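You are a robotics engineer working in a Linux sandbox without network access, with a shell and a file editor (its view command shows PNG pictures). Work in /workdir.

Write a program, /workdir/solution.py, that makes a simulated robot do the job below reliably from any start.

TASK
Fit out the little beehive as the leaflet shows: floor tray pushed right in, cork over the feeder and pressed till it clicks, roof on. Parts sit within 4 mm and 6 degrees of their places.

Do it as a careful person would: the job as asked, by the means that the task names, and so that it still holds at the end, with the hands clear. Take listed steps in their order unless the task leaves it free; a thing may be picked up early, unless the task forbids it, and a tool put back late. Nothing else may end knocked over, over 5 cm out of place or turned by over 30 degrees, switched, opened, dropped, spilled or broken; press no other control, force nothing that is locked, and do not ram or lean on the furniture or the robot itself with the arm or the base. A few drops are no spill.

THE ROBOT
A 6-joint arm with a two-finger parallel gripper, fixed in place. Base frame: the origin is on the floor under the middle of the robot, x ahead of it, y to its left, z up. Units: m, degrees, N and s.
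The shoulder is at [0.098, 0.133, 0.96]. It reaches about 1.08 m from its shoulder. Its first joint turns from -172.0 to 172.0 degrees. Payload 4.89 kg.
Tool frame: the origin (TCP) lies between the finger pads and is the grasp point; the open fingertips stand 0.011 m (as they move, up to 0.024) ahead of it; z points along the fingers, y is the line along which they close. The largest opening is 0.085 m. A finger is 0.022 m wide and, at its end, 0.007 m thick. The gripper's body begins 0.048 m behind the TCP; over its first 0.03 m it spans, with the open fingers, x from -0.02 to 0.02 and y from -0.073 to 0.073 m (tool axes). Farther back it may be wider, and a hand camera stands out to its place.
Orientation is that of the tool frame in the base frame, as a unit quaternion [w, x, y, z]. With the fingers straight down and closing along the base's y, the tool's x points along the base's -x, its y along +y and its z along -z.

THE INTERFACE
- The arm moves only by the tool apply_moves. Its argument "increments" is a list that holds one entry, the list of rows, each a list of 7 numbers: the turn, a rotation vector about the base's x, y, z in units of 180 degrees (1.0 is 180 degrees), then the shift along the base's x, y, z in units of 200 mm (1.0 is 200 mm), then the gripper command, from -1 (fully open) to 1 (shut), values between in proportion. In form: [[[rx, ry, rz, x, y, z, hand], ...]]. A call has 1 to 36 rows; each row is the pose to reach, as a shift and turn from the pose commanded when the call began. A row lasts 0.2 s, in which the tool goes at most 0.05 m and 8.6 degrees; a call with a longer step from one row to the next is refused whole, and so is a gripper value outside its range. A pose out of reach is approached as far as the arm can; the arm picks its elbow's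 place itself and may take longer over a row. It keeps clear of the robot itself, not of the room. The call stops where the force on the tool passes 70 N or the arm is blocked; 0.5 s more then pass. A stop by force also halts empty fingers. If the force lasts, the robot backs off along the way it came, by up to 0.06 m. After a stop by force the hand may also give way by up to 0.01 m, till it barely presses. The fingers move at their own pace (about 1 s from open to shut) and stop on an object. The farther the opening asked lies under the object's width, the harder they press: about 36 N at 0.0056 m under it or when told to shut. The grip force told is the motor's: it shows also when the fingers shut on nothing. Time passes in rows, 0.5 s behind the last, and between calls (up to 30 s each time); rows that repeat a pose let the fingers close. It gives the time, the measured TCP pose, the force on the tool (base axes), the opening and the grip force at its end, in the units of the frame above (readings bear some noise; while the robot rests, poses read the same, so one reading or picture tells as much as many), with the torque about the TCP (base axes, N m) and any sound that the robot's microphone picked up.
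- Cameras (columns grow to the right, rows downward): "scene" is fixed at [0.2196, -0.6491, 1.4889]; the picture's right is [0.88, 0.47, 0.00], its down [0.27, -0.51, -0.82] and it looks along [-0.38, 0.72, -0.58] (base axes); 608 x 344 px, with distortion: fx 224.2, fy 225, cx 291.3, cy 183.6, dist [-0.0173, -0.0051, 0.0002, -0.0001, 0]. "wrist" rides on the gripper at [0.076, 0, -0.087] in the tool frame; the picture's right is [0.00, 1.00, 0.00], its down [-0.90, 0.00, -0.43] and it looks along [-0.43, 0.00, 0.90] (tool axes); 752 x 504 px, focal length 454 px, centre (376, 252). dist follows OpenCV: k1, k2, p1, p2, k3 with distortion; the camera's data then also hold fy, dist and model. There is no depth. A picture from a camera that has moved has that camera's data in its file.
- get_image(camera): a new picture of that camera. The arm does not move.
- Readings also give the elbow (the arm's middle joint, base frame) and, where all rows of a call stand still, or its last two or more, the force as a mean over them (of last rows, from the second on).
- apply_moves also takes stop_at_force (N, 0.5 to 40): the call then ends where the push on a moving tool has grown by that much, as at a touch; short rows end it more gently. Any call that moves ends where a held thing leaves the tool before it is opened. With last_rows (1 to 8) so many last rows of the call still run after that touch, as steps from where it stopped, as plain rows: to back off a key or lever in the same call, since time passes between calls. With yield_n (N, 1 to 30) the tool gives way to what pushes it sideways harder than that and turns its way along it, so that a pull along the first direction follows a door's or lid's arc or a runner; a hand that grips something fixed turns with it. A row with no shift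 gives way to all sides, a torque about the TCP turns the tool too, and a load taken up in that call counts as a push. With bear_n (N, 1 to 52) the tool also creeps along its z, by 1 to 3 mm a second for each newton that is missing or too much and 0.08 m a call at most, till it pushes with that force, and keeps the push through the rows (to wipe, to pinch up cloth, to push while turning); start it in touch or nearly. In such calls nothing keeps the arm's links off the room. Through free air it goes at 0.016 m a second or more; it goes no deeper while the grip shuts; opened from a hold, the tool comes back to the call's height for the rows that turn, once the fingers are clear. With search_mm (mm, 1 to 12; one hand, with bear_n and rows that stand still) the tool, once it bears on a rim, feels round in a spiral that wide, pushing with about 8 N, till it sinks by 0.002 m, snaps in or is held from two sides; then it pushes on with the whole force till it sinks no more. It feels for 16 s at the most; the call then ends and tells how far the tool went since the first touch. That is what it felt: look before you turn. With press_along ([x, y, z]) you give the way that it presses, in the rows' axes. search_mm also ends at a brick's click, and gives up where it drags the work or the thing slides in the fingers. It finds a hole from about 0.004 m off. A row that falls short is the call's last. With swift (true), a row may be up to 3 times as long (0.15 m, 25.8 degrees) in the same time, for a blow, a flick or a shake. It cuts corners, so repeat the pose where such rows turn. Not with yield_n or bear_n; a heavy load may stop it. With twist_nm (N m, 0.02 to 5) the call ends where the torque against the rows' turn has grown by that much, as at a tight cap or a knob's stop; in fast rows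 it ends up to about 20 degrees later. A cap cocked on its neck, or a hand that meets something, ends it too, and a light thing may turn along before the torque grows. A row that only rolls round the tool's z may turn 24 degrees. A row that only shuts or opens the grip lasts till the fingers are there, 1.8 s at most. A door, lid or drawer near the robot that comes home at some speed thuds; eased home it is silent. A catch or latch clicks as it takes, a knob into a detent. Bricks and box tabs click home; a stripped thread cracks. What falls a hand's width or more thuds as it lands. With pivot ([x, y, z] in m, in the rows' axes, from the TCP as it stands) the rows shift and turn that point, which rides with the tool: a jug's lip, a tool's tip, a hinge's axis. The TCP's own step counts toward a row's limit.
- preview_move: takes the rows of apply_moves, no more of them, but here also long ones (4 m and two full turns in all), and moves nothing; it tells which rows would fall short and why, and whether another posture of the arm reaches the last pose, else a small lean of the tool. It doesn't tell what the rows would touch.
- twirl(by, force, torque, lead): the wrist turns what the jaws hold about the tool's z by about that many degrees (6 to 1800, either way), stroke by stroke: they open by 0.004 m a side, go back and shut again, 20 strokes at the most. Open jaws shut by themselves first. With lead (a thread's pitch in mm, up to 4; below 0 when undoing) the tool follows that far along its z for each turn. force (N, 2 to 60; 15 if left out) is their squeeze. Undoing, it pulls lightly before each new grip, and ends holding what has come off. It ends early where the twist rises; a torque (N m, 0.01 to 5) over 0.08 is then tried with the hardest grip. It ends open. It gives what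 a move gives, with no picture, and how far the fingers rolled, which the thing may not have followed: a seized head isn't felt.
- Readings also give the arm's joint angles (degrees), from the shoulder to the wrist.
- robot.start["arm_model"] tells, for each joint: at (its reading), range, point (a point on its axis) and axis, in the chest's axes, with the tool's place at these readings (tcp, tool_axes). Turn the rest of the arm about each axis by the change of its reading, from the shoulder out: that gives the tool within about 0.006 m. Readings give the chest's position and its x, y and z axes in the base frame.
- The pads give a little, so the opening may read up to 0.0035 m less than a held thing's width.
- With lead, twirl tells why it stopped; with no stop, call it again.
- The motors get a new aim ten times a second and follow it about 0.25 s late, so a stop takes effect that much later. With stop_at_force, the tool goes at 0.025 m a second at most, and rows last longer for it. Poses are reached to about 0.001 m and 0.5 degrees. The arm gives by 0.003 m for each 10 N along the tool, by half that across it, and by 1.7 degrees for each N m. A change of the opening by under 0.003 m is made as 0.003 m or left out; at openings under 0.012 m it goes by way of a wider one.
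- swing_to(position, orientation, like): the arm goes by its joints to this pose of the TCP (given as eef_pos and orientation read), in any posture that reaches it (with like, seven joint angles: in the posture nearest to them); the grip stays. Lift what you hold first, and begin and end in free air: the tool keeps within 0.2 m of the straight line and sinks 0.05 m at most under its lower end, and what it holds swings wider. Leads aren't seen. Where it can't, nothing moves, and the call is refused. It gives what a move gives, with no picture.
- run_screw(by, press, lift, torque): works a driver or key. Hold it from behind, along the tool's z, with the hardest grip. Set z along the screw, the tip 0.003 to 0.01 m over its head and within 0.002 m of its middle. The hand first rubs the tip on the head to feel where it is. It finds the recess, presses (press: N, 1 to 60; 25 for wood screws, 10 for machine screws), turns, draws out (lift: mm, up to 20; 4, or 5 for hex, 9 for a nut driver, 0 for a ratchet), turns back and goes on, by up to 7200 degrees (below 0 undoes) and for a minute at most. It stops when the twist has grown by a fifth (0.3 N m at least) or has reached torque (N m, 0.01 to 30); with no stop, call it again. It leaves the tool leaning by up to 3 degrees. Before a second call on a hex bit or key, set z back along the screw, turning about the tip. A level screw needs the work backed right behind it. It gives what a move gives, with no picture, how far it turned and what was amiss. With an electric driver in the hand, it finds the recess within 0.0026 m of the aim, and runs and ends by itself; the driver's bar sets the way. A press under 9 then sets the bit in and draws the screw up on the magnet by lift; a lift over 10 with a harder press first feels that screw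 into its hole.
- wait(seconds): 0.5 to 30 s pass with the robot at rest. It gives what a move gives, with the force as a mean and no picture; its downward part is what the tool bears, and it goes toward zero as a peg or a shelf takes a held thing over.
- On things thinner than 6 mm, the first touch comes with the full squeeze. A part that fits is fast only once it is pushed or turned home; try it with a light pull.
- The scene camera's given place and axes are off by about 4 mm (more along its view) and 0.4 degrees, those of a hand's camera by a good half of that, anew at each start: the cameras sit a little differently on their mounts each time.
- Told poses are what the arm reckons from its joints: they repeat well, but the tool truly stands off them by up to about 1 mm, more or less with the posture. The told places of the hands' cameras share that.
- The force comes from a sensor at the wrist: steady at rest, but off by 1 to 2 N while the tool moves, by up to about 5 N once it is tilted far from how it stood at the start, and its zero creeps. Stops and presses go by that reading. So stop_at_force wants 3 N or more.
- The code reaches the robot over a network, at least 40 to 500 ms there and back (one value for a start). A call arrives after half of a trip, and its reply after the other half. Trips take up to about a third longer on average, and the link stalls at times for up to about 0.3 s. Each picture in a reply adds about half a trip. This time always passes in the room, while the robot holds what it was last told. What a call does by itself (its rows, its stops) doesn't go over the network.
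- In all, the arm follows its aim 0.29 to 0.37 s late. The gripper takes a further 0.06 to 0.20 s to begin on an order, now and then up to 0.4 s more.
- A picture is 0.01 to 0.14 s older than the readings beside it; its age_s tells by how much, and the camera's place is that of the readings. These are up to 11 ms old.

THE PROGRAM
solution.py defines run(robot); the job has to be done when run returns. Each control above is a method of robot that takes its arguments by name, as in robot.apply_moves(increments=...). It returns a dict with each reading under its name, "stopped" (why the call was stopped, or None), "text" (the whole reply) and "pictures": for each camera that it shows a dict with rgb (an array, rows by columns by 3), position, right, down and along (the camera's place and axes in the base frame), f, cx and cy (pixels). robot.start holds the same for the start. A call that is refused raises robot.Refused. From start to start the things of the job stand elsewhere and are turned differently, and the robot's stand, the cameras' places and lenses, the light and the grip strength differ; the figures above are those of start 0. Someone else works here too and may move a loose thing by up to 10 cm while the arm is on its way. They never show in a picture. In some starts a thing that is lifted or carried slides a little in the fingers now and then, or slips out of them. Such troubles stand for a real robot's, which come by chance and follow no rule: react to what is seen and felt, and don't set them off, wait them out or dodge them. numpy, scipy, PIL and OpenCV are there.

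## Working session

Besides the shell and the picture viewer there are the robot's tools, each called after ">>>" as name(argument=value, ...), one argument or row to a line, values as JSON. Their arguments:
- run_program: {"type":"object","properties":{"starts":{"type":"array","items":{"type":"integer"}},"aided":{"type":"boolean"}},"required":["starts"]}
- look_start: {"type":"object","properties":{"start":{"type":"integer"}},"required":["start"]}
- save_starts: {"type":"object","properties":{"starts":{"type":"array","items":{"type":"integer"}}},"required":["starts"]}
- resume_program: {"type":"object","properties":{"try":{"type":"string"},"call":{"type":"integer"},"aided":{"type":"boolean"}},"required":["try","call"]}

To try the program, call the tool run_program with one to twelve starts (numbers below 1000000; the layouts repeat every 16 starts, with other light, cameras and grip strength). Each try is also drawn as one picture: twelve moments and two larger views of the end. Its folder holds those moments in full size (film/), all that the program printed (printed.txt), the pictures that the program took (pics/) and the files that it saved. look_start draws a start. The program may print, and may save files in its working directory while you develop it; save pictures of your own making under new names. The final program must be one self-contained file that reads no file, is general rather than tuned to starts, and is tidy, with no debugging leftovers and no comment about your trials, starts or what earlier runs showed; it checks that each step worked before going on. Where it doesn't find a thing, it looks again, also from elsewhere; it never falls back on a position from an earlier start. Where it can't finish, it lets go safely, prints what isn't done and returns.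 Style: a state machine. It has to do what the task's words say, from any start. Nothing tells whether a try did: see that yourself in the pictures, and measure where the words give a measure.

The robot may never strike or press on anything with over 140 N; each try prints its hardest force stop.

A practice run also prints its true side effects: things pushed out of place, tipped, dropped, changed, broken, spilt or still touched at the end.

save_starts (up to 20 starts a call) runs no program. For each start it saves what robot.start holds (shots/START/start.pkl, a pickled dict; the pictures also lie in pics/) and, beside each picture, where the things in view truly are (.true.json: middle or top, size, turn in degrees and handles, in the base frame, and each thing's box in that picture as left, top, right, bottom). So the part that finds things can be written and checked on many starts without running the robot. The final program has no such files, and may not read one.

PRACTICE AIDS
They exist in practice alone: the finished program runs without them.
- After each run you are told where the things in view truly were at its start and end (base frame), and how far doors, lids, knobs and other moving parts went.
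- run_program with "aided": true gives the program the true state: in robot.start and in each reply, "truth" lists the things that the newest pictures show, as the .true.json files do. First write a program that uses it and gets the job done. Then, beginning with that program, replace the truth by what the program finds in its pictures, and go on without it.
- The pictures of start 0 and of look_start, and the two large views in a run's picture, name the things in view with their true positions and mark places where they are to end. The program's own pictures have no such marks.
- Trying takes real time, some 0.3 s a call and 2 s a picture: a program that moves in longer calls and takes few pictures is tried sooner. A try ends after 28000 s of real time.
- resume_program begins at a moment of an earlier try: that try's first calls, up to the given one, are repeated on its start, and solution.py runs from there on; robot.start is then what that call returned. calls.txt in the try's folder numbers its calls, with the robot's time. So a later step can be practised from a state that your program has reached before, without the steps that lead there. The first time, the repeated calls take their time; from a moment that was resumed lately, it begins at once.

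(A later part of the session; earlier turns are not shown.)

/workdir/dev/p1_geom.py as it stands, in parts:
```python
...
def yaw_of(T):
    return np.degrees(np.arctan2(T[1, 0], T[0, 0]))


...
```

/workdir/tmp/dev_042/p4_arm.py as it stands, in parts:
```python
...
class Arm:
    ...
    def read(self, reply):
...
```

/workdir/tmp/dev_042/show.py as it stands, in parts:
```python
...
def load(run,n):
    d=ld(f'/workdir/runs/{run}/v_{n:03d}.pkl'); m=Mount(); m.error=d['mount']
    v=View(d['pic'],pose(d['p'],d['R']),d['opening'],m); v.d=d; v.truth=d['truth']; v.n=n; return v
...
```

```bash
cd /workdir && ls runs | tail -20 && cat dev/p6_things.py
```

```text
042_start155
042_start156
042_start157
043_start151
043_start157
044_start151
045_start151
046_start151
047_start0
047_start1
047_start10
047_start11
047_start12
047_start13
047_start15
047_start2
047_start3
047_start4
047_start7
047_start9


# ---------------------------------------------------------------- the things and the ways to hold them

UPRIGHT = np.eye(4)
FACE_DOWN, ON_BACK = resting(GATE, turn(X, 68)), resting(GATE, turn(X, -90))


class Grasp:
    """A way to hold a thing: where the closed fingertips stand (mm), the line of closing, and where the hand is."""

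    def __init__(self, tip, closing, body, width, opening, cost=0.0):
        self.width, self.opening, self.cost = width * MM, opening * MM, cost
        self.loosened = min(max(width + 5.5, 15), opening) * MM
        z, y = -unit(body), unit(closing)
        self.pose = self.entry = pose(np.array(tip) * MM - z * tip_ahead(self.width), np.array([np.cross(y, z), y, z]).T)

    def askew(self, axis, degrees):
        """The same grasp, come to at an angle about this axis: the closing fingers turn the thing into line."""
        grasp, tip = copy.copy(self), shift(*move(self.pose, (0, 0, tip_ahead(self.width) - 8 * MM)))
        grasp.entry, grasp.cost = tip @ turn(axis, degrees) @ inv(tip) @ self.pose, self.cost + abs(degrees) / 12
        return grasp

    def held_at(self, T):
        """The like grasp with the hand at the pose T of the thing's frame."""
        grasp = copy.copy(self)
        grasp.pose = grasp.entry = T
        return grasp

    def moved(self, T, cost=0.0):
        """The like grasp at another place of the thing."""
        grasp = copy.copy(self)
        grasp.pose, grasp.entry, grasp.cost = T @ self.pose, T @ self.entry, self.cost + cost
        return grasp

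    def clears_table(self, T):
        """Whether the open hand is clear of the table when the thing has the pose T over it."""
        spheres = hand_spheres(self.opening)
        return (move(T @ self.pose, spheres[:, :3])[:, 2] > spheres[:, 3]).all()


class Lay:
    """A way to lay a thing on the table.

    How it comes to rest, the grasps to use, the poses in which it may be let go, and the lay to follow, if any.
    """

    def __init__(self, shape, rest, grasps, releases=None, then=None):
        centring = shift(*-move(rest, shape.middle)[:2])
        self.rest, self.grasps, self.then = centring @ resting(shape, rest), grasps, then
        self.releases = [centring @ resting(shape, T) for T in releases or [rest]]


def propped(shape, rest, angles):
    """Poses on one edge, from which the shape falls into the pose rest."""
    corners = move(rest, shape.corners)
    edges = [(shift(*(out * (corners @ out).max())), np.cross(Z, out)) for out in (X, -X, Y, -Y)]
    return [edge @ turn(axis, angle) @ inv(edge) @ resting(shape, rest) for angle in angles for edge, axis in edges]


def from_above(x, y, z, closing, width, opening, leans=(0, 15, 30, 42, 52), cost=0.0, inset=0.0):
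    """Grasps down to the height z, upright or leaning, with the camera on either side.

    Leaning fingers are set farther in by the inset, to keep their lower corners over the place.
    """
    side = np.cross(closing, Z)
    return [Grasp((x, y, z + 11 * np.sin(abs(a))) - side * inset * np.sin(a), s * np.array(closing),
                  Z * np.cos(a) + side * np.sin(a), width, opening, cost + abs(a))
            for a in np.radians(sorted({*leans, *(-a for a in leans)})) for s in (1, -1)]


def all_round(z, width, opening, step, leans):
    return [g for a in np.radians(np.arange(0, 180, step))
            for g in from_above(0, 0, z, (np.cos(a), np.sin(a), 0), width, opening, leans, inset=9)]


def edge_grasps(ys, zs, width, opening, depth=14):
    """Grasps across x on the four edges of a slab that spans these ys and zs (mm)."""
    grasps, halves = [], np.array([ys[1] - ys[0], zs[1] - zs[0]]) / 2
    for quarter in range(4):
        along, out = np.roll(halves, quarter)
        T = at_mm(0, np.mean(ys), np.mean(zs)) @ turn(X, 90 * quarter)
        grasps += [g.moved(T) for y in np.array((-1, -0.5, 0, 0.5, 1)) * (along - 12)
                   for g in from_above(0, y, out - depth, X, width, opening, (0, 22, 45, 62), 0.5 + abs(y) / 80, 9)]
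    return grasps


def frame_lug_grasps():
    """Grasps on the ends of a frame's top bar, from one of its faces."""
    grasps = [Grasp((11 * np.sin(abs(a)) - 7, 48.5 + 11 * np.cos(a) - 20 * min(np.sin(a), 0), 96), s * Z,
                    X * np.cos(a) + Y * np.sin(a), 8, 21, 1 + abs(a)) for a in np.radians((0, 20, 35, 50, -12)) for s in (1, -1)]
    grasps += [g.askew(Y, a) for g in grasps for a in (-20, 20)]
    upturned = shift(z=0.096) @ turn(X, 180) @ shift(z=-0.096)
    return [g.moved(A @ B) for g in grasps for A in (UPRIGHT, turn(Z, 180)) for B in (UPRIGHT, upturned)]


def lug_grasps():
    """Grasps on the gate's lug, with the hand leaning from the gate's top toward its front."""
    return [Grasp((0, -16 + 2.5 * np.sin(a), 59), s * X, Z * np.cos(a) - Y * np.sin(a), 10, 30, abs(a - 0.7))
            for a in np.radians((22, 30, 36, 42, 48, 55)) for s in (1, -1)]


def sheet_grasps():
    """Grasps on the excluder's top, best a little off its middle so that both its upper corners are in sight."""
    grasps = [g for y in (-7, 7, -21, 21, -36, 36) for g in from_above(0, y, 95, X, 4, 20)]
    return [g.moved(UPRIGHT, abs(move(inv(g.pose), (0, 0, 0.095))[0] - 0.007) / 0.03) for g in grasps]


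def corner_grasps():
    """Grasps on the excluder's corners, the upper ones first."""
    return [g.moved(at_mm(0, 0, 55.5) @ turn(X, a), abs(a)) for a in (45, -45, 135, -135) for g in from_above(0, 0, 52, X, 4, 20, (0,))]


def with_skews(grasps, angles):
    """These grasps, and the same come to with the hand tipped toward one finger; a thick bar stays askew in them."""
    skews = [g.askew(g.pose[:3, 0], s * a) for a in angles for s in (1, -1) for g in grasps if g.cost < 1.4]
    return grasps + [g.held_at(g.entry) if g.width > 9 * MM else g for g in skews]


@functools.cache
def bar_grasps():
    """Grasps across a frame's top bar; the less deep they go, the less they may be askew."""
    return [grasp for z, skews in ((87, (14, 28)), (90.5, (14, 22)), (94, (12,))) for grasp in with_skews(
        [g for y in (0, -24, 24) for g in from_above(0, y, z, X, 18, 29, (0, 15, 30, 42), (z - 87) / 40 + abs(y) / 30)], skews)]


def side_grasps():
    """Grasps on the gate's two sides, from its back."""
    bodies = [Y * np.cos(a) + Z * np.sin(a) for a in np.radians(np.r_[-36:12:4, 12:81:8])]
    return [Grasp((0, -1.5, z) - 9 * body, s * X, body, 60, opening, 0.02 * abs(58 - z) + (80 - opening) / 20)
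            for body in bodies for s in (1, -1) for z in (58, 46, 66) for opening in (80, 70)]


def end_grasps():
    """Grasps on the gate's two ends: square to its plate, or level when it lies face down."""
    bodies = [Y * np.cos(a) + X * np.sin(a) for a in np.radians(np.arange(-70, 71, 10))]
    square = [Grasp((x, -1.5, 36) - 8 * body, s * Z, body, 72, 85, 1 + abs(x) / 40)
              for body in bodies for s in (1, -1) for x in (-16, -8, 0, 8, 16)]
    middle = move(FACE_DOWN, GATE.corners)[:, 1].min() / MM + 38
    level = [g for x in (0, -6, 6) for g in from_above(x, middle, 1.3, Y, 76, 85, (0, 15, 22, 28, 32, 36, 42), 1.5 + abs(x) / 30)]
    return square + [g.moved(inv(FACE_DOWN)) for g in level]


def skewed_grasps():
    """Grasps on the gate's sides, for when it lies face down and the hand can't come square to it."""
    return [g.askew(FACE_DOWN[2, :3], a) for g in side_grasps() if g.opening > 0.075 for a in (-24, -16, -8, 8, 16, 24)]


@functools.cache
def lays_of(shape):
    """The ways to lay a thing anew when it lies so that none of its grasps can be had, the most direct first."""
    if shape is GATE:
        plate = [g.moved(at_mm(0, -1.5, 0) @ turn(Z, 90)) for g in edge_grasps(both(30), (0, 72), 3, 18)]
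        lug = [g.moved(at_mm(0, 0, 63) @ turn(X, 90)) for g in from_above(0, 0, 6, X, 10, 26, inset=9)]
        anyhow = with_skews(lug + plate, (20,)) + side_grasps() + end_grasps()
        back = Lay(GATE, ON_BACK, side_grasps(), [shift(y=-6 * MM) @ turn(X, -a) for a in (32, 24, 17)])
        return [back, Lay(GATE, FACE_DOWN, side_grasps() + skewed_grasps() + end_grasps(), [turn(X, a) for a in (69, 77, 85)], back),
                Lay(GATE, ON_BACK, anyhow, propped(GATE, ON_BACK, (15, 35, 55))),
                Lay(GATE, FACE_DOWN, anyhow, propped(GATE, turn(X, 90), (35, 55)), back)]
    if shape is FRAME:
        anyhow = with_skews(edge_grasps(both(47), (0, 100), 17, 33), (14, 28)) + frame_lug_grasps()
        standing = Lay(FRAME, UPRIGHT, anyhow)
        return [standing, Lay(FRAME, turn(Y, 90), anyhow, [turn(Y, 90)] + propped(FRAME, turn(Y, 90), (35, 55)), standing)]
    if shape is FEEDER:
        across = edge_grasps(both(54.5), (0, 104), 55, 76, 24) + from_above(0, 0, 84, Y, 8, 32, inset=13)
        standing = Lay(FEEDER, UPRIGHT, across)
        return [standing, Lay(FEEDER, turn(X, 90), across, then=standing)]
    if shape is CORK:
        rim = [g.moved(shift(z=0.013) @ turn(g.pose[:3, 1], 90) @ shift(z=-0.013)) for g in all_round(5, 40, 62, 15, (0, 20))]
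        upturned = [g.moved(shift(z=0.019) @ turn(X, 180)) for g in all_round(1.5, 40, 62, 15, (0, 20, 35, 44))]
        faces = [Grasp((*spoke * 8, 9.5), s * Z, (*spoke, 0), 19, 32, 1) for spoke in circle(0, 0, 1, 24) for s in (1, -1)]
        across = all_round(3, 40, 62, 15, (0, 20, 35, 48)) + rim + upturned + with_skews(faces, (20,))
        standing = Lay(CORK, UPRIGHT, across, [turn(X, a) for a in (0, 20, 40, 55)])
        return [standing, Lay(CORK, turn(X, 90), across, then=standing)]
    if shape is EXCLUDER:
        rim = [grasp for opening, depth, skews in ((22, 17, (14, 28)), (16, 12, (14, 28)))
               for grasp in with_skews(edge_grasps(both(55.5), (0, 111), 4, opening, depth), skews)]
        return [Lay(EXCLUDER, turn(X, a), rim) for a in (0, 90, -90, 180)]
    if shape is BOARD:
        return [Lay(BOARD, UPRIGHT, all_round(7.5, 22, 44, 22.5, (0, 15, 30, 45)))]
    if shape is TRAY:
        return [Lay(TRAY, UPRIGHT, [g for y in (0, -25, 25) for g in from_above(-101.5, y, 5.5, X, 7, 26, cost=abs(y) / 30)])]
    if shape is ROOF:
        return [Lay(ROOF, UPRIGHT, [g for x in (0, -30, 30) for g in from_above(x, 0, 61, Y, 20, 42, cost=abs(x) / 20)])]
    return []


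class Thing:
    """A thing of the job: what it looks like, how it may lie and be held, and where it is."""

    def __init__(self, name, shape, blot, grasps=(), rests=(UPRIGHT,), alike=1, play=(1, 6, 1)):
        self.name, self.shape, self.blot, self.grasps, self.rests = name, shape, blot, grasps, rests
        self.play = np.array([5, 0.6, 5, *play])
        self.turns = [turn(Z, 360 * i / alike) for i in range(alike)]
        self.centre = blot.middle if shape in (GATE, CORK, BOARD) else shape.middle
        self.pose = self.holder = self.seat = None
        self.lost, self.haunts, self.missed, self.lays = False, [], [], lays_of(shape)

    @property
    def body(self):
        return self.shape, self.pose

    @property
    def middle(self):
        return move(self.pose, self.shape.middle)

    def flips(self):
        """Quarter and half turns after which the thing takes up much the same room."""
        size = self.shape.high - self.shape.low
        turns = [R for R in Rotation.create_group("O").as_matrix() if np.allclose(np.abs(R @ size), size, rtol=0.25)]
        return self.distinct(shift(*self.centre) @ pose(R=R) @ shift(*-self.centre) for R in turns)

    def telltales(self):
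        """Which edge points tell the flips apart, by standing out where one of them has nothing."""
        return np.max([self.shape.depth(move(flip, self.shape.points)) for flip in self.flips], 0) > 6 * MM

    def has_missed(self, grasp):
        """Whether the fingers have already shut in vain with about this grasp."""
        return any(np.all(np.less(apart(grasp.entry, T), (0.012, 20))) for T in self.missed)

    def distinct(self, poses):
        """The poses, without those in which the thing would look the same as in an earlier one."""
        kept, marks = [], np.c_[self.centre + 0.035 * np.eye(3), np.ones(3)].T
        for T in poses:
            if not kept or np.abs((np.array(kept)[:, None] - T @ np.array(self.turns)) @ marks).max((2, 3)).min() > 0.012:
                kept.append(T)
        return kept


def outline_of(*solids):
    return [Solid(np.vstack([s.corners for s in solids]) / MM)]


def kit():
    """The things of the job, in the order in which they are easiest to find."""
    gate_rests = [FACE_DOWN, ON_BACK, resting(GATE, turn(X, 90)), shift(z=6 * MM)]
    gate_rests += [resting(GATE, turn(X, 84) @ turn(Z, a)) for a in (-50, -28, 28, 50)]
    things = [
        Thing("hive", HIVE, Blot("yellow", [box(both(122), both(68), (FLOOR, RIM))], 18),
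              [g for y in both(62) for g in from_above(0, y, 110, Y, 12, 40, (0, 15))]),
        Thing("roof", ROOF, Blot("red", outline_of(*ROOF.solids[:2]), 20),
              [g for x in (0, -20, 20) for g in from_above(x, 0, 61, Y, 20, 42, cost=abs(x) / 20)], alike=2),
        Thing("crown board", BOARD, Blot("wood", BOARD.solids[:1], 18),
              [g for closing, cost in ((X, 0), (Y, 0.6)) for g in from_above(0, 0, 7.5, closing, 22, 44, (0, 15, 30), cost)], play=(1, 6, 6)),
        Thing("floor tray", TRAY, Blot("white", outline_of(*TRAY.solids), 18),
              from_above(-101.5, 0, 5.5, X, 7, 26, (0, 15, 30)), play=(0.1, 6, 0.3)),
        Thing("feeder", FEEDER, Blot("green", outline_of(*FEEDER.solids), 14),
              from_above(0, 0, 82, Y, 8, 32, (0, 15)), alike=2),
        Thing("rack", RACK, None),
        Thing("gate", GATE, Blot("blue", [box(both(30), (-3, 0), (0, 72))], 10), lug_grasps(), gate_rests),
        Thing("gate holder", STAND, Blot("cork", outline_of(*STAND.solids), 10), alike=2),
        Thing("cork", CORK, Blot("cork", [prism(circle(0, 0, 20, 12), 2, (7, 19))], 8),
              all_round(8.5, 40, 62, 15, (0, 15, 25, 32, 40)), alike=12),
        Thing("excluder", EXCLUDER, None, with_skews(sheet_grasps(), (14, 28)), alike=2)]
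    things += [Thing(f"frame {i + 1}", FRAME, None, bar_grasps(), alike=2) for i in range(4)]
    return {thing.name: thing for thing in things}
```

```bash
cd /workdir && cat dev/drop2.py dev/state.py dev/ev.sh dev/show.py; grep -n "RACK" dev/p2_parts.py
```

```text
DROPS={'feeder','frame 1','frame 2','frame 3','frame 4'}; SKIP=()
_follow=Arm.follow; _armed=[None]; _rng=[None]
def _fl(self,way,speed=0.2,**o):
    J=_J
    if J.held is not None and J.held.name==_armed[0] and speed==0.14 and len(way)>12 and (J.held.name!='gate' or _rng[0].random()<0.6):
        _armed[0]=None; k=max(2,int(len(way)*_rng[0].uniform(0.1,1))); _follow(self,way[:k],speed,**o)
        self.open_to(min(J.grasp.width+0.014,WIDEST)); self.run([self.aim]*3); self.open_to(0.0)
        note('DROP',J.held.name.replace(' ','_'),_n[0],_n[0]+4,self.tool@J.hold); return None
    return _follow(self,way,speed,**o)
Arm.follow=_fl
def run(robot):
    job=Job(robot); _rng[0]=np.random.default_rng(int(abs(robot.start['eef_pos'][0])*1e7)%100000+SEED); res=[]
    for task,enter in STATES.items():
        if any(s in task for s in SKIP): continue
        _armed[0]=next((n for n in DROPS if task.startswith(f'put the {n} ')),None); troubled=done=False; armed=_armed[0]
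        for tries in range(4):
            note('STATE',task)
            try:
                if troubled: job.resume()
                done,troubled=enter(job),False
            except (Trouble,robot.Refused) as e:
                note('TROUBLE',e); last=str(e)[:60]; job.recover(); troubled=True
            if done: break
        if armed or not done: res.append(f'{armed or task}:{tries if done else "FAIL "+(last if troubled else "")}')
        note('RESULT',task,done,tries)
        if armed and not done: job.things[armed].given_up=1
        if job.held: job.recover()
    job.leave_off(); print(*res,sep='; ')
SEED=0
# restore(run,n): a Job with the believed state at picture n of a run (offline)
exec(open('/workdir/dev/show.py').read().split("if __name__")[0])
import time
NS=lambda r:10 if int(r[:3])>21 else 8
def note(*a): pass
class FakeRobot:
    start=ld('/workdir/shots/0/start.pkl')
def restore(r,n):
    J=Job(FakeRobot()); V=oldviews(r,J.arm.mount,range(NS(r))); J.sweep=lambda s:V if s is SURVEY else []; J.view=V[-1]
    v=load(r,n); J.arm.mount.error=v.mount.error; v.mount=J.arm.mount
    st0=load(r,NS(r)).d['state']; J.scene.hue=table_hue(V)
    for k,T in st0['poses'].items(): J.things[k].pose=T
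    J.scene.table=TableMap(V,J.scene.hue,J.scene.bodies())
    st=v.d['state']
    for k,T in st['poses'].items(): J.things[k].pose=T
    J.held=J.things[st['held']] if st['held'] else None; J.hold=st['hold']; J.arm.aim=J.arm.tool=v.tool; J.arm.opening=v.opening; J.view=v
    return J
#!/bin/bash
# ev.sh RUN [FROM [TO]] : events only
for R in /workdir/runs/$1*; do echo "== $(basename $R)"; sed -n "/${2:-STATE}/,${3:+/$3/}${3:+p}$([ -z "$3" ] && echo '$p')" $R/log.txt | grep "DROP\|TROUBLE\|found\| lay \|drag\|grip \|lowered\|sits\|tray in\|reply\|near 0.[0-3]\|anyhow.* 0\.[0-4][0-9]* \[" | cut -c1-${W:-135}; done
# show.py RUN n n n ... : program's pictures with the believed poses drawn in
exec(open('/workdir/dev/ld.py').read())
def load(run,n):
    d=ld(f'/workdir/runs/{run}/v_{n:03d}.pkl'); m=Mount(); m.error=d['mount']
    v=View(d['pic'],pose(d['p'],d['R']),d['opening'],m); v.d=d; v.truth=d['truth']; v.n=n; return v
KIT=kit()
def believed(v,st=None):
    st=st or v.d['state']; out={n:(KIT[n].shape,T) for n,T in st['poses'].items() if T is not None and n in KIT}
    if st['held']: out[st['held']]=(KIT[st['held']].shape,v.tool@st['hold'])
    return out
if __name__=='__main__':
    run=sys.argv[1]; ims=[]; plain='-p' in sys.argv; ns=[int(a) for a in sys.argv[2:] if a!='-p']
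    for n in ns:
        v=load(run,n); B=list(believed(v).values())
        im=v.rgb.copy() if plain else draw(v,B,1,others=B); cv2.putText(im,str(n),(5,22),0,0.8,(255,255,255),2); ims.append(im)
    g=grid(ims,2 if len(ims) in(2,4) else min(3,len(ims)))
    if g.shape[1]>1510: g=cv2.resize(g,None,fx=1510/g.shape[1],fy=1510/g.shape[1],interpolation=cv2.INTER_AREA)
    sv(g)
7:RACK_SLOTS, RACK_SHEET = (-85, -43, -1, 41), 85
38:RACK = rack_shape()
```

```bash
cd /workdir && sed -n 1,60p dev/p2_parts.py; for s in 3 12 15; do echo "=== $s"; sed -n '/DROP/,$p' runs/047_start$s/log.txt | cut -c1-170 | grep -v refit | head -24; done
```

```text
# ---------------------------------------------------------------- the parts (mm, origin under the middle)

FRAME_SLOTS = (-89, -53, -17, 19)
GROOVE, FEEDER_BAY, ENTRANCE, FEED_HOLE = 45.0, 80.9, -53.2, 81.0
RACK_SLOTS, RACK_SHEET = (-85, -43, -1, 41), 85
RIM, LEDGE, FLOOR, BOARD_REST = 146, 129, 26, 140


def hive_shape():
    solids = painted("wood", box(both(122), both(68), (0, 8)), box((ENTRANCE - 50, ENTRANCE + 50), (-98, -68), (20, FLOOR)))
    solids += painted("mesh", box(both(122), both(68), (18, FLOOR)), box((-105, 122), both(56), (8, 18), drawn=False))
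    for s in (-1, 1):
        solids += painted("wood", box(both(122), (56 * s, 68 * s), (8, 18)),
                          box((ENTRANCE + 30.8 * s, ENTRANCE + 36 * s), (-73, -68), (FLOOR, 66)),
                          box((ENTRANCE + 26 * s, ENTRANCE + 36 * s), (-76, -73), (FLOOR, 66)))
        solids += [box(both(122), (62 * s, 68 * s), (FLOOR, RIM)),
                   box((116 * s, 122 * s), both(62), (FLOOR, RIM)),
                   box(both(116), (56 * s, 62 * s), (FLOOR, LEDGE), drawn=False),
                   box((110 * s, 116 * s), both(62), (FLOOR, BOARD_REST), drawn=False)]
        for x in FRAME_SLOTS[:3]:
            solids.append(box((x + 11.5, x + 24.5), (56 * s, 62 * s), (LEDGE, 139.5)))
        solids += [box(xs, (56 * s, 62 * s), (LEDGE, 139.5)) for xs in ((-107.7, -100.5), (30.5, 40), (44.3, 107.7))]
    marks = [(np.insert(circle(56.5, 77.5, r), 1, -68, axis=1), -Y) for r in (24, 11.3)]
    for normal, ends in ((-Y, [(-122, -68), (122, -68)]), (Y, [(-122, 68), (122, 68)]),
                         (-X, [(-122, -68), (-122, 68)]), (X, [(122, -68), (122, 68)])):
        marks.append((np.c_[np.linspace(*ends, 24), np.full(24, FLOOR)], normal))
    return Shape("yellow", solids, 5, marks)


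def rack_shape():
    blocks = ((-107.5, -95), (-75, -53), (-33, -11), (9, 31), (51, 81.5), (88.5, 107.5))
    return Shape("cork", [box(both(107.5), both(55), (0, 8))] + [box(b, both(55), (8, 28)) for b in blocks], 6)


HIVE = hive_shape()
RACK = rack_shape()
TRAY = Shape("white", [prism([(-98, -55), (100, -55), (105, -50), (105, 50), (100, 55), (-98, 55)], 2, (0, 3)),
              box((-105, -98), both(40), (0, 27.5))], 4)
GATE = Shape("blue", [box(both(30), (-3, 0), (8, 72)), box(both(4.8), (-24.8, -3), (54.5, 72))]
             + [box(xs, (-3, 0), (0, 8)) for xs in ((-30, -18.2), (-12, -8.3), both(1.8), (8.3, 12), (18.2, 30))], 2.5)
EXCLUDER = Shape("steel", [box(both(2), both(55.5), (97, 111)), box(both(2), both(49.5), (0, 6)),
                  box(both(2), (-55.5, -49.5), (0, 97)), box(both(2), (49.5, 55.5), (0, 97)),
                  box(both(0.3), both(49.5), (6, 97), drawn=False)], 3,
                 [(np.linspace((-0.8, y, z), (0.8, y, z), count), normal)
                  for y in both(55.5) for z, count, normal in ((0, 12, np.sign(y) * Y), (111, 24, Z))])
EXCLUDER_ENDS = (EXCLUDER.points[:, 2] > 0.11) & (np.abs(EXCLUDER.tangents[:, 0]) > 0.9)
FEEDER = Shape("green", [box((24.5 * s, 27.5 * s), both(54.5), (0, 104)) for s in (-1, 1)]
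               + [box(both(24.5), (51.5 * s, 54.5 * s), (0, 104)) for s in (-1, 1)]
               + [box(both(24.5), both(4), (3, 104)), box(both(24.5), both(51.5), (0, 3), drawn=False)], 4)
FRAME = Shape("wood", [box(both(9), both(61), (92, 100)), box(both(8), both(41), (0, 6)),
               box(both(8), (-47, -41), (0, 92)), box(both(8), (41, 47), (0, 92)),
               *painted("yellow", box(both(5), both(41), (6, 92), drawn=False))], 3)
BOARD = Shape("wood", [box(both(115), both(61), (0, 6)), prism(circle(0, 0, 11, 16), 2, (6, 21))], 4,
              [(np.c_[circle(FEED_HOLE, 0, 15, 32), np.full(32, 6)], Z)])
CORK = Shape("cork", [prism(circle(0, 0, 20, 32), 2, (7, 19)), prism(circle(0, 0, 14), 2, (0, 7), drawn=False)], 3)
ROOF = Shape("red", [prism([(-88, 30), (-86.5, 25), (86.5, 25), (88, 30), (0, 62)], 0, both(138)),
              box(both(138), both(9.7), (50, 76)), box(both(130), both(76), (0, 25), drawn=False)], 5)
STAND = Shape("cork", [box((2.5 * s, 25 * s), both(32), (0, 26)) for s in (-1, 1)]
=== 3
#104 v32 t267 DROP excluder 33 37 [804.9 -61.0 877.4|-0.2 -0.2 -54.1]
#104 v32 t267 TROUBLE the excluder slipped out of the fingers
#105 v32 t270 STATE put the excluder in
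#115 v36 t295 anyhow excluder 0.2525 [522.3 -141.1 757.2|-49.6 73.3 144.2] 0.246 480 0.05092 -0.0208
#135 v46 t347 anyhow excluder 0.3032 [806.1 388.7 769.3|-63.0 33.2 -47.2] 0.3475 592 -0.04461 -0.02245
#151 v54 t405 anyhow excluder 0.4296 [929.4 726.8 801.1|134.3 38.9 -66.7] 0.4443 244 0.09583 -0.01051
#151 v54 t405 TROUBLE the excluder isn't to be seen
#152 v54 t425 STATE put the excluder in
#161 v58 t448 anyhow excluder 0.3712 [735.3 -211.2 850.0|162.9 67.8 -7.7] 0.3686 824 0.03933 -0.001672
#181 v68 t502 anyhow excluder 0.2874 [875.5 403.8 779.3|31.1 -53.9 -133.1] 0.3012 747 0.002913 -0.00112
#197 v76 t556 anyhow excluder 0.3456 [916.8 653.0 788.4|-102.5 -1.6 58.6] 0.346 179 0.1256 -0.007812
#197 v76 t556 TROUBLE the excluder isn't to be seen
#198 v76 t575 STATE put the excluder in
#207 v80 t598 anyhow excluder 0.3711 [733.2 -210.0 847.8|-165.7 -68.2 10.4] 0.3687 864 0.03737 -0.005465
#227 v90 t650 anyhow excluder 0.2902 [881.9 415.4 742.6|6.4 -37.0 -45.5] 0.3111 730 -0.00942 -0.01606
#243 v98 t706 anyhow excluder 0.36 [851.7 737.7 771.2|61.9 57.0 -3.4] 0.3783 145 0.127 -0.009187
#243 v98 t706 TROUBLE the excluder isn't to be seen
#244 v98 t724 RESULT put the excluder in False 3
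=== 12
#139 v46 t379 DROP excluder 47 51 [746.9 200.5 877.6|0.0 -0.1 -38.2]
#139 v46 t379 TROUBLE the excluder slipped out of the fingers
#140 v46 t382 STATE put the excluder in
#150 v50 t407 anyhow excluder 0.3748 [485.7 171.4 793.4|-48.4 100.3 -104.9] 0.3675 725 0.05315 -0.002164
#170 v60 t454 anyhow excluder 0.4096 [707.4 538.1 844.8|-56.8 145.1 10.0] 0.4424 529 -0.003408 0.001487
#186 v68 t510 anyhow excluder 0.3885 [794.3 886.6 732.6|38.3 -2.9 -138.6] 0.4656 186 0.01062 -0.01869
#186 v68 t510 TROUBLE the excluder isn't to be seen
#187 v68 t530 STATE put the excluder in
#196 v72 t554 anyhow excluder 0.38 [548.7 102.9 741.2|32.9 12.7 -130.8] 0.3554 718 0.08682 -0.0005308
#216 v82 t602 anyhow excluder 0.3951 [861.1 510.0 823.4|-29.5 123.7 -39.7] 0.4287 462 0.001008 -0.01126
#232 v90 t655 anyhow excluder 0.4509 [761.7 903.2 742.6|-3.8 22.4 50.8] 0.6498 71 0.07055 -0.003776
#232 v90 t655 TROUBLE the excluder isn't to be seen
#233 v90 t675 STATE put the excluder in
#242 v94 t698 anyhow excluder 0.4003 [548.5 101.9 739.5|32.5 12.9 -131.2] 0.3722 729 0.09491 -0.001983
#262 v104 t747 anyhow excluder 0.4514 [943.7 470.1 774.9|69.0 -62.8 -133.4] 0.4846 528 0.00181 -0.006971
#278 v112 t800 anyhow excluder 0.5146 [845.8 915.3 761.7|-88.4 -3.3 98.7] 0.6545 130 0.02814 -0.008502
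#278 v112 t800 proof 0.4806 [824.4 966.7 807.2|60.1 -111.6 21.1] 0.5842 148 0.04136 -0.005867
#278 v112 t800 anyhow excluder 0.3738 [783.3 737.2 729.1|57.7 -38.5 111.9] 0.4777 302 -0.09612 -0.01727
#278 v112 t800 TROUBLE the excluder can't be made out
#279 v112 t830 RESULT put the excluder in False 3
=== 15
#136 v40 t324 DROP excluder 41 45 [861.9 -117.3 851.8|-0.3 -0.7 -42.3]
#136 v40 t324 TROUBLE the excluder slipped out of the fingers
#137 v40 t328 STATE put the excluder in
#147 v44 t352 anyhow excluder 0.2879 [571.5 -149.1 784.8|-5.8 105.7 77.2] 0.2823 443 0.05788 -0.007243
#167 v54 t400 anyhow excluder 0.3367 [835.4 836.7 762.3|55.2 48.8 -21.6] 0.2227 492 0.2614 -0.009991
#183 v62 t455 anyhow excluder 0.3558 [854.6 793.7 782.1|67.4 54.7 3.8] 0.4102 118 0.09898 -0.003446
#183 v62 t455 TROUBLE the excluder isn't to be seen
#184 v62 t475 STATE put the excluder in
#193 v66 t498 anyhow excluder 0.2905 [865.9 -288.3 778.6|-32.9 78.2 -115.4] 0.3074 757 -0.003026 -0.01302
#213 v76 t545 anyhow excluder 0.3512 [845.2 732.8 755.0|-31.4 58.0 11.0] 0.2482 391 0.2521 -0.005372
#229 v84 t597 anyhow excluder 0.362 [758.2 837.8 741.6|-32.0 76.5 35.1] 0.3679 237 0.09446 -0.00169
#229 v84 t597 TROUBLE the excluder isn't to be seen
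#230 v84 t615 STATE put the excluder in
#239 v88 t637 anyhow excluder 0.4635 [849.4 -99.8 765.1|-11.8 1.2 137.0] 0.4757 856 0.01798 -0.004226
#259 v98 t685 anyhow excluder 0.3148 [858.0 804.5 769.8|49.9 47.7 -11.6] 0.2037 415 0.2579 -0.004112
#275 v106 t737 anyhow excluder 0.3306 [393.5 1031.7 809.5|80.7 62.5 17.2] 0.3129 237 0.1257 -0.002211
#275 v106 t737 TROUBLE the excluder isn't to be seen
#276 v106 t756 RESULT put the excluder in False 3
```

```bash
cd /workdir && python3 dev/show.py 047_start3 33 34 35 36 -p && cp tmp/o.png tmp/o1.png && python3 dev/show.py 047_start12 47 48 49 50 -p && cp tmp/o.png tmp/o2.png && python3 dev/show.py 047_start15 41 42 43 44 -p && cp tmp/o.png tmp/o3.png; cat > tmp/t1.py <<'E'
exec(open('/workdir/dev/state.py').read())
for r,n in (('047_start3',36),('047_start12',50),('047_start15',44)):
    v=load(r,n)
    for t in v.truth:
        if any(k in str(t.get('name')) for k in ('exclu','rack')): print(r,t)
    print({k:np.round(T[:3,3]*1000) for k,T in v.d['state']['poses'].items() if k in('rack','excluder')}, yaw_of(v.d['state']['poses']['rack']))
E
python3 tmp/t1.py
```

```text
047_start3 {'name': 'queen excluder', 'centre': [0.794, -0.05, 0.822], 'size': [0.004, 0.111, 0.111], 'yaw': -46.0, 'tilt': 16, 'foot_top_z': [0.768, 0.875]}
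{'rack': array([ 808., -133.,  740.]), 'excluder': array([805., -61., 845.])} -47.08212721664837
047_start12 {'name': 'queen excluder', 'centre': [0.757, 0.202, 0.812], 'size': [0.004, 0.111, 0.111], 'yaw': -36.0, 'tilt': 39, 'foot_top_z': [0.739, 0.886]}
{'rack': array([750.,  92., 740.]), 'excluder': array([747., 200., 846.])} -44.966643412288796
047_start15 {'name': 'queen excluder', 'centre': [0.847, -0.105, 0.821], 'size': [0.004, 0.111, 0.111], 'yaw': -42.0, 'tilt': 20, 'foot_top_z': [0.768, 0.873]}
{'rack': array([815., -58., 740.]), 'excluder': array([ 862., -117.,  768.])} -42.51900063215312
```

View /workdir/tmp/o1.png

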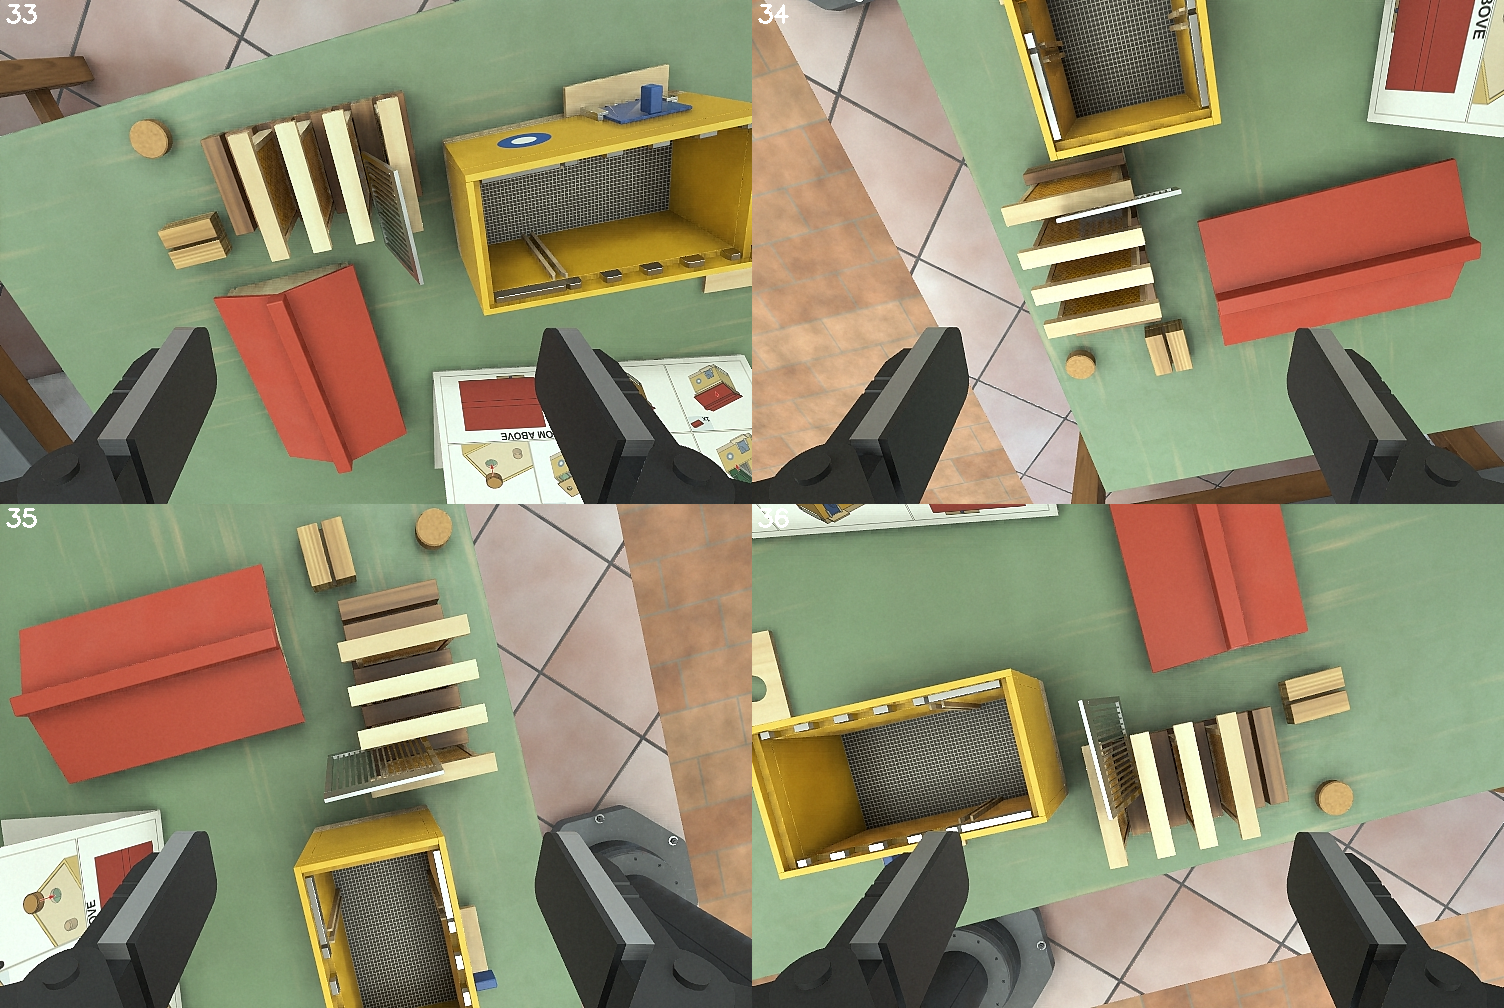

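View /workdir/tmp/o2.png

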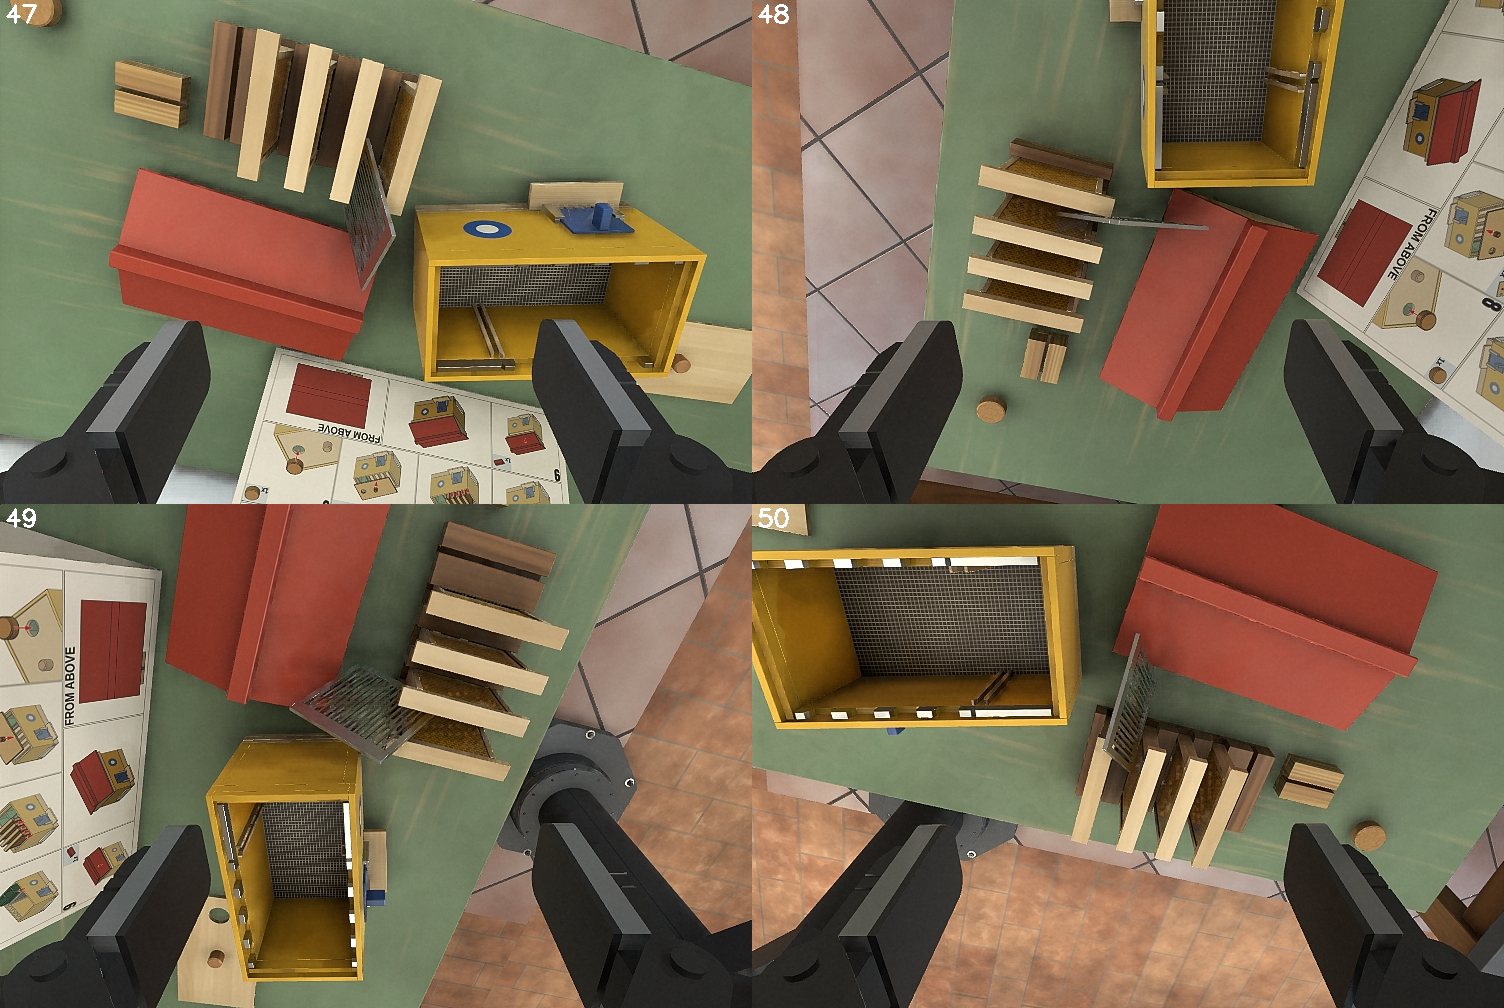

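```bash
cd /workdir && cat dev/p5_find.py
```

```text
# ---------------------------------------------------------------- finding things by their colours

# Logarithms of red to green, of green to blue and of the brightness, less the table's: middle and spread.
COLOURS = {"table": ((0, 0, -0.15), (0.045, 0.05, 0.45)), "wood": ((0.22, 0.01, 0.4), (0.07, 0.055, 0.22)),
           "cork": ((0.34, 0.16, -0.05), (0.06, 0.07, 0.3)), "white": ((0.11, -0.17, 0.55), (0.06, 0.06, 0.25)),
           "blue": ((-0.2, -0.65, -0.25), (0.16, 0.19, 0.5)), "green": ((-0.55, 0.2, -0.8), (0.17, 0.14, 0.7)),
           "yellow": ((0.4, 1.0, -0.35), (0.12, 0.3, 0.55)), "red": ((0.92, -0.02, -0.25), (0.16, 0.1, 0.4)),
           "mesh": ((0.2, -0.1, -0.4), (0.05, 0.05, 0.25)), "steel": ((0.11, -0.17, 0.05), (0.05, 0.055, 0.3))}


def hues(rgb):
    level = np.log(cv2.blur(rgb, (3, 3)).astype(np.float32) + 6)
    return np.stack([level[..., 0] - level[..., 1], level[..., 1] - level[..., 2], level.mean(-1)], -1)


def table_hue(views):
    """The colour of the table top, the commonest pale green in the pictures."""
    h = np.vstack([hues(v.rgb)[::4, ::4].reshape(-1, 3) for v in views])
    hue = np.median(h[(np.abs(h[:, 1] - h[:, 0] - 0.39) < 0.21) & (np.abs(h[:, 0] + h[:, 1] - 0.15) < 0.4)], 0)
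    return np.median(h[np.linalg.norm(h[:, :2] - hue[:2], axis=1) < 0.08], 0)


def likeness(view, colour, table):
    """How much each pixel looks like this colour, from 0 to 1."""
    if view.tints is None:
        h = view.tints = hues(view.rgb) - np.float32(table)
        bare = np.hypot(h[..., 0], h[..., 1]) < 0.06
        h[..., 2] -= np.clip(np.median(h[bare, 2]), -0.3, 0.3) if bare.mean() > 0.05 else 0
    middle, width = np.float32(COLOURS[colour])
    return 1 / (1 + ((view.tints - middle) ** 2 @ (0.2 / width ** 2)) ** 3)


def covered(view, things):
    """The pixels that the hand or these things cover."""
    mask = view.hand.astype(np.uint8)
    for shape, T in things:
        for solid in shape.solids:
            corners = move(T, solid.corners)
            if move(inv(view.camera), corners)[:, 2].min() > 0.02:
                cv2.fillConvexPoly(mask, cv2.convexHull(view.project(corners)[0].astype(np.int32)), 1)
    return mask > 0


class Blot:
    """A thing's look from afar: solids of one colour, known by the contrast across their outlines."""

    def __init__(self, colour, solids, blur):
        self.colour, self.blur = colour, blur * MM
        rows = np.vstack([s.edge_points(2.2 * blur) for s in solids])
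        self.points, _, self.left, self.right = np.split(rows[:, :12], 4, axis=1)
        self.outward = (self.left + self.right) / np.linalg.norm(self.left + self.right, axis=1, keepdims=True)
        self.middle = self.points.mean(0)
        self.radius = np.linalg.norm(self.points - self.middle, axis=1).max()

    def contrast(self, shades, poses, blur):
        """For a stack of poses, how well the outline parts this colour from others in the (view, shade) pairs."""
        total, count = np.zeros(len(poses)), np.zeros(len(poses))
        for view, shade in shades:
            near = np.flatnonzero(view.project(poses[:, :3] @ np.r_[self.middle, 1], -250)[1])
            eyes = np.einsum("nji,nj->ni", poses[near, :3, :3], view.camera[:3, 3] - poses[near, :3, 3])
            a, b = (eyes @ n.T - np.sum(self.points * n, 1) for n in (self.left, self.right))
            i, k = np.nonzero(a * b < 0)
            T = poses[near[i]]
            at = np.einsum("nij,nj->ni", T[:, :3, :3], self.points[k]) + T[:, :3, 3]
            out = np.einsum("nij,nj->ni", T[:, :3, :3], self.outward[k]) * blur
            sides = [np.where(seen, shade[row, col], np.nan) for row, col, seen in map(view.pixels, (at - out, at + out))]
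            known = ~np.isnan(sides[0] - sides[1])
            total += np.bincount(near[i[known]], (sides[0] - sides[1])[known], len(poses))
            count += np.bincount(near[i[known]], minlength=len(poses))
        return total / (count + 0.12 * len(self.points))

    def guesses(self, shades, rest, cells, keep=6):
        """The likeliest poses over the table's cells, for the thing lying as the pose rest tells."""
        middle = move(rest, self.middle)
        rest = shift(-middle[0], -middle[1]) @ rest
        present = np.zeros(len(cells), bool)
        for view, shade in shades:
            size = int(view.f[0] * self.radius / max(view.camera[2, 3] - TABLE - middle[2], 0.1)) | 1
            row, col, seen = view.pixels(np.c_[cells, np.full(len(cells), TABLE + middle[2])])
            present |= seen & (cv2.blur(np.nan_to_num(shade), (size, size))[row, col] > 0.08)
        spin = min(np.degrees(1.3 * self.blur / self.radius), 20)
        places = np.array([(x, y, a) for x, y in cells[present] for a in np.arange(0, 360, spin)]).reshape(-1, 3)

        def score(batch, blur):
            return np.concatenate([self.contrast(shades, planars(batch[i:i + 800]) @ rest, blur)
                                   for i in range(0, len(batch), 800)])

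        found, scores = [], score(places, self.blur) if len(places) else np.zeros(1)
        steps = np.array(list(itertools.product((0, -1, 1), repeat=3))) * (self.blur, self.blur, spin)
        while len(found) < keep and scores.max() > 0.12:
            place = places[scores.argmax()]
            scores[(np.hypot(*(places[:, :2] - place[:2]).T) < self.radius / 2) & (np.abs(wrap(places[:, 2] - place[2])) < 50)] = 0
            for share in (0.7, 0.5, 0.35, 0.25, 0.15, 0.1):
                near = score(place + share * steps, max(min(1.5 * share, 1) * self.blur, 3 * MM))
                place = place + share * steps[near.argmax()]
            found.append((near.max(), planar(*place) @ rest))
        return found


class Clues:
    """What a picture shows beyond the known things: for each colour of a sought shape, where it is and shouldn't be."""

    STEP = 2

    def __init__(self, view, shape, bodies, table, hue):
        self.view, self.names = view, sorted({s.colour for s in shape.solids})
        rays, eye = view.rays(self.STEP), view.camera[:3, 3]
        self.depth = (TABLE - eye[2]) / np.minimum(rays[..., 2], -1e-3)
        expected = np.where(table.margin(eye + rays * self.depth[..., None]) > 0, "table", "floor").astype("U8")
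        for other, T in bodies:
            for solid in other.solids:
                self.draw(solid, T, rays, expected)

        def small(image):
            return cv2.resize(np.float32(image), self.depth.shape[::-1], interpolation=cv2.INTER_AREA)

        explained = np.max([small(likeness(view, c, hue)) * cv2.dilate(np.float32(expected == c), np.ones((4, 4))) for c in COLOURS], 0)
        drops = (eye[2] - TABLE - np.arange(0, 0.3, 0.02)[:, None, None]) / np.maximum(-rays[..., 2], 1e-3)
        strange = ((table.depth(eye + rays * drops[..., None]) < 0.005) & (drops <= self.depth + MM) & (drops > 0)).any(0)
        trust = np.where(strange, 0.15, np.where(expected == "floor", 0.4, 1))
        own = [small(likeness(view, c, hue)) * trust for c in self.names]
        if shape is EXCLUDER:
            own = [cv2.morphologyEx(own[0], cv2.MORPH_CLOSE, np.ones((5, 5)))]
            explained *= 1 - own[0] * (expected == "table")
        self.maps = np.array([((shade + np.max(own, 0)) / 2 - explained - 0.1) * (1 - small(view.hand)) for shade in own])

    def draw(self, solid, T, rays, expected):
        """Enters a solid into the maps of depth and of expected colour."""
        uv = self.view.project(move(T, solid.corners))[0] / self.STEP
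        low, high = (np.clip(end, 0, self.depth.shape[::-1]).astype(int) for end in (uv.min(0), uv.max(0) + 2))
        patch = np.s_[low[1]:high[1], low[0]:high[0]]
        rate = rays[patch] @ (T[:3, :3] @ solid.planes[:, :3].T) + 1e-12
        t = -(solid.planes @ inv(T) @ self.view.camera[:, 3]) / rate
        enter, leave = np.where(rate < 0, t, 0).max(-1), np.where(rate > 0, t, 9).min(-1)
        nearest = enter < np.minimum(leave, self.depth[patch])
        self.depth[patch][nearest], expected[patch][nearest] = enter[nearest], solid.colour

    def blurred(self, blur):
        """The maps, blurred by a length at the depth of the picture's middle."""
        pixels = blur * self.view.f[0] / self.STEP / np.median(self.depth)
        return np.array([cv2.GaussianBlur(np.float32(m), (0, 0), pixels) for m in self.maps])

    def read(self, maps, points, layers):
        """The maps' values at these points; zero where they are hidden."""
        uv, inside = self.view.project(points)
        col, row = (np.clip(uv[..., i] / self.STEP, 0, self.depth.shape[1 - i] - 1).astype(int) for i in (0, 1))
        depth = (points - self.view.camera[:3, 3]) @ self.view.camera[:3, 2]
        return maps[layers, row, col] * (inside & (depth < self.depth[row, col] + 6 * MM))

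    def support(self, maps, shape, poses, count):
        """How well the picture bears out each of the poses, from -1 to about 1."""
        points, normals, colours = (a[:count] for a in shape.skin)
        eyes = np.einsum("nji,nj->ni", poses[:, :3, :3], self.view.camera[:3, 3] - poses[:, :3, 3])
        facing = np.maximum(eyes @ normals.T - np.sum(points * normals, 1), 0) / np.linalg.norm(eyes - shape.middle, axis=1)[:, None]
        at = points @ poses[:, :3, :3].transpose(0, 2, 1) + poses[:, None, :3, 3]
        return 4 * np.mean(facing * self.read(maps, at, np.searchsorted(self.names, colours)), 1)
```

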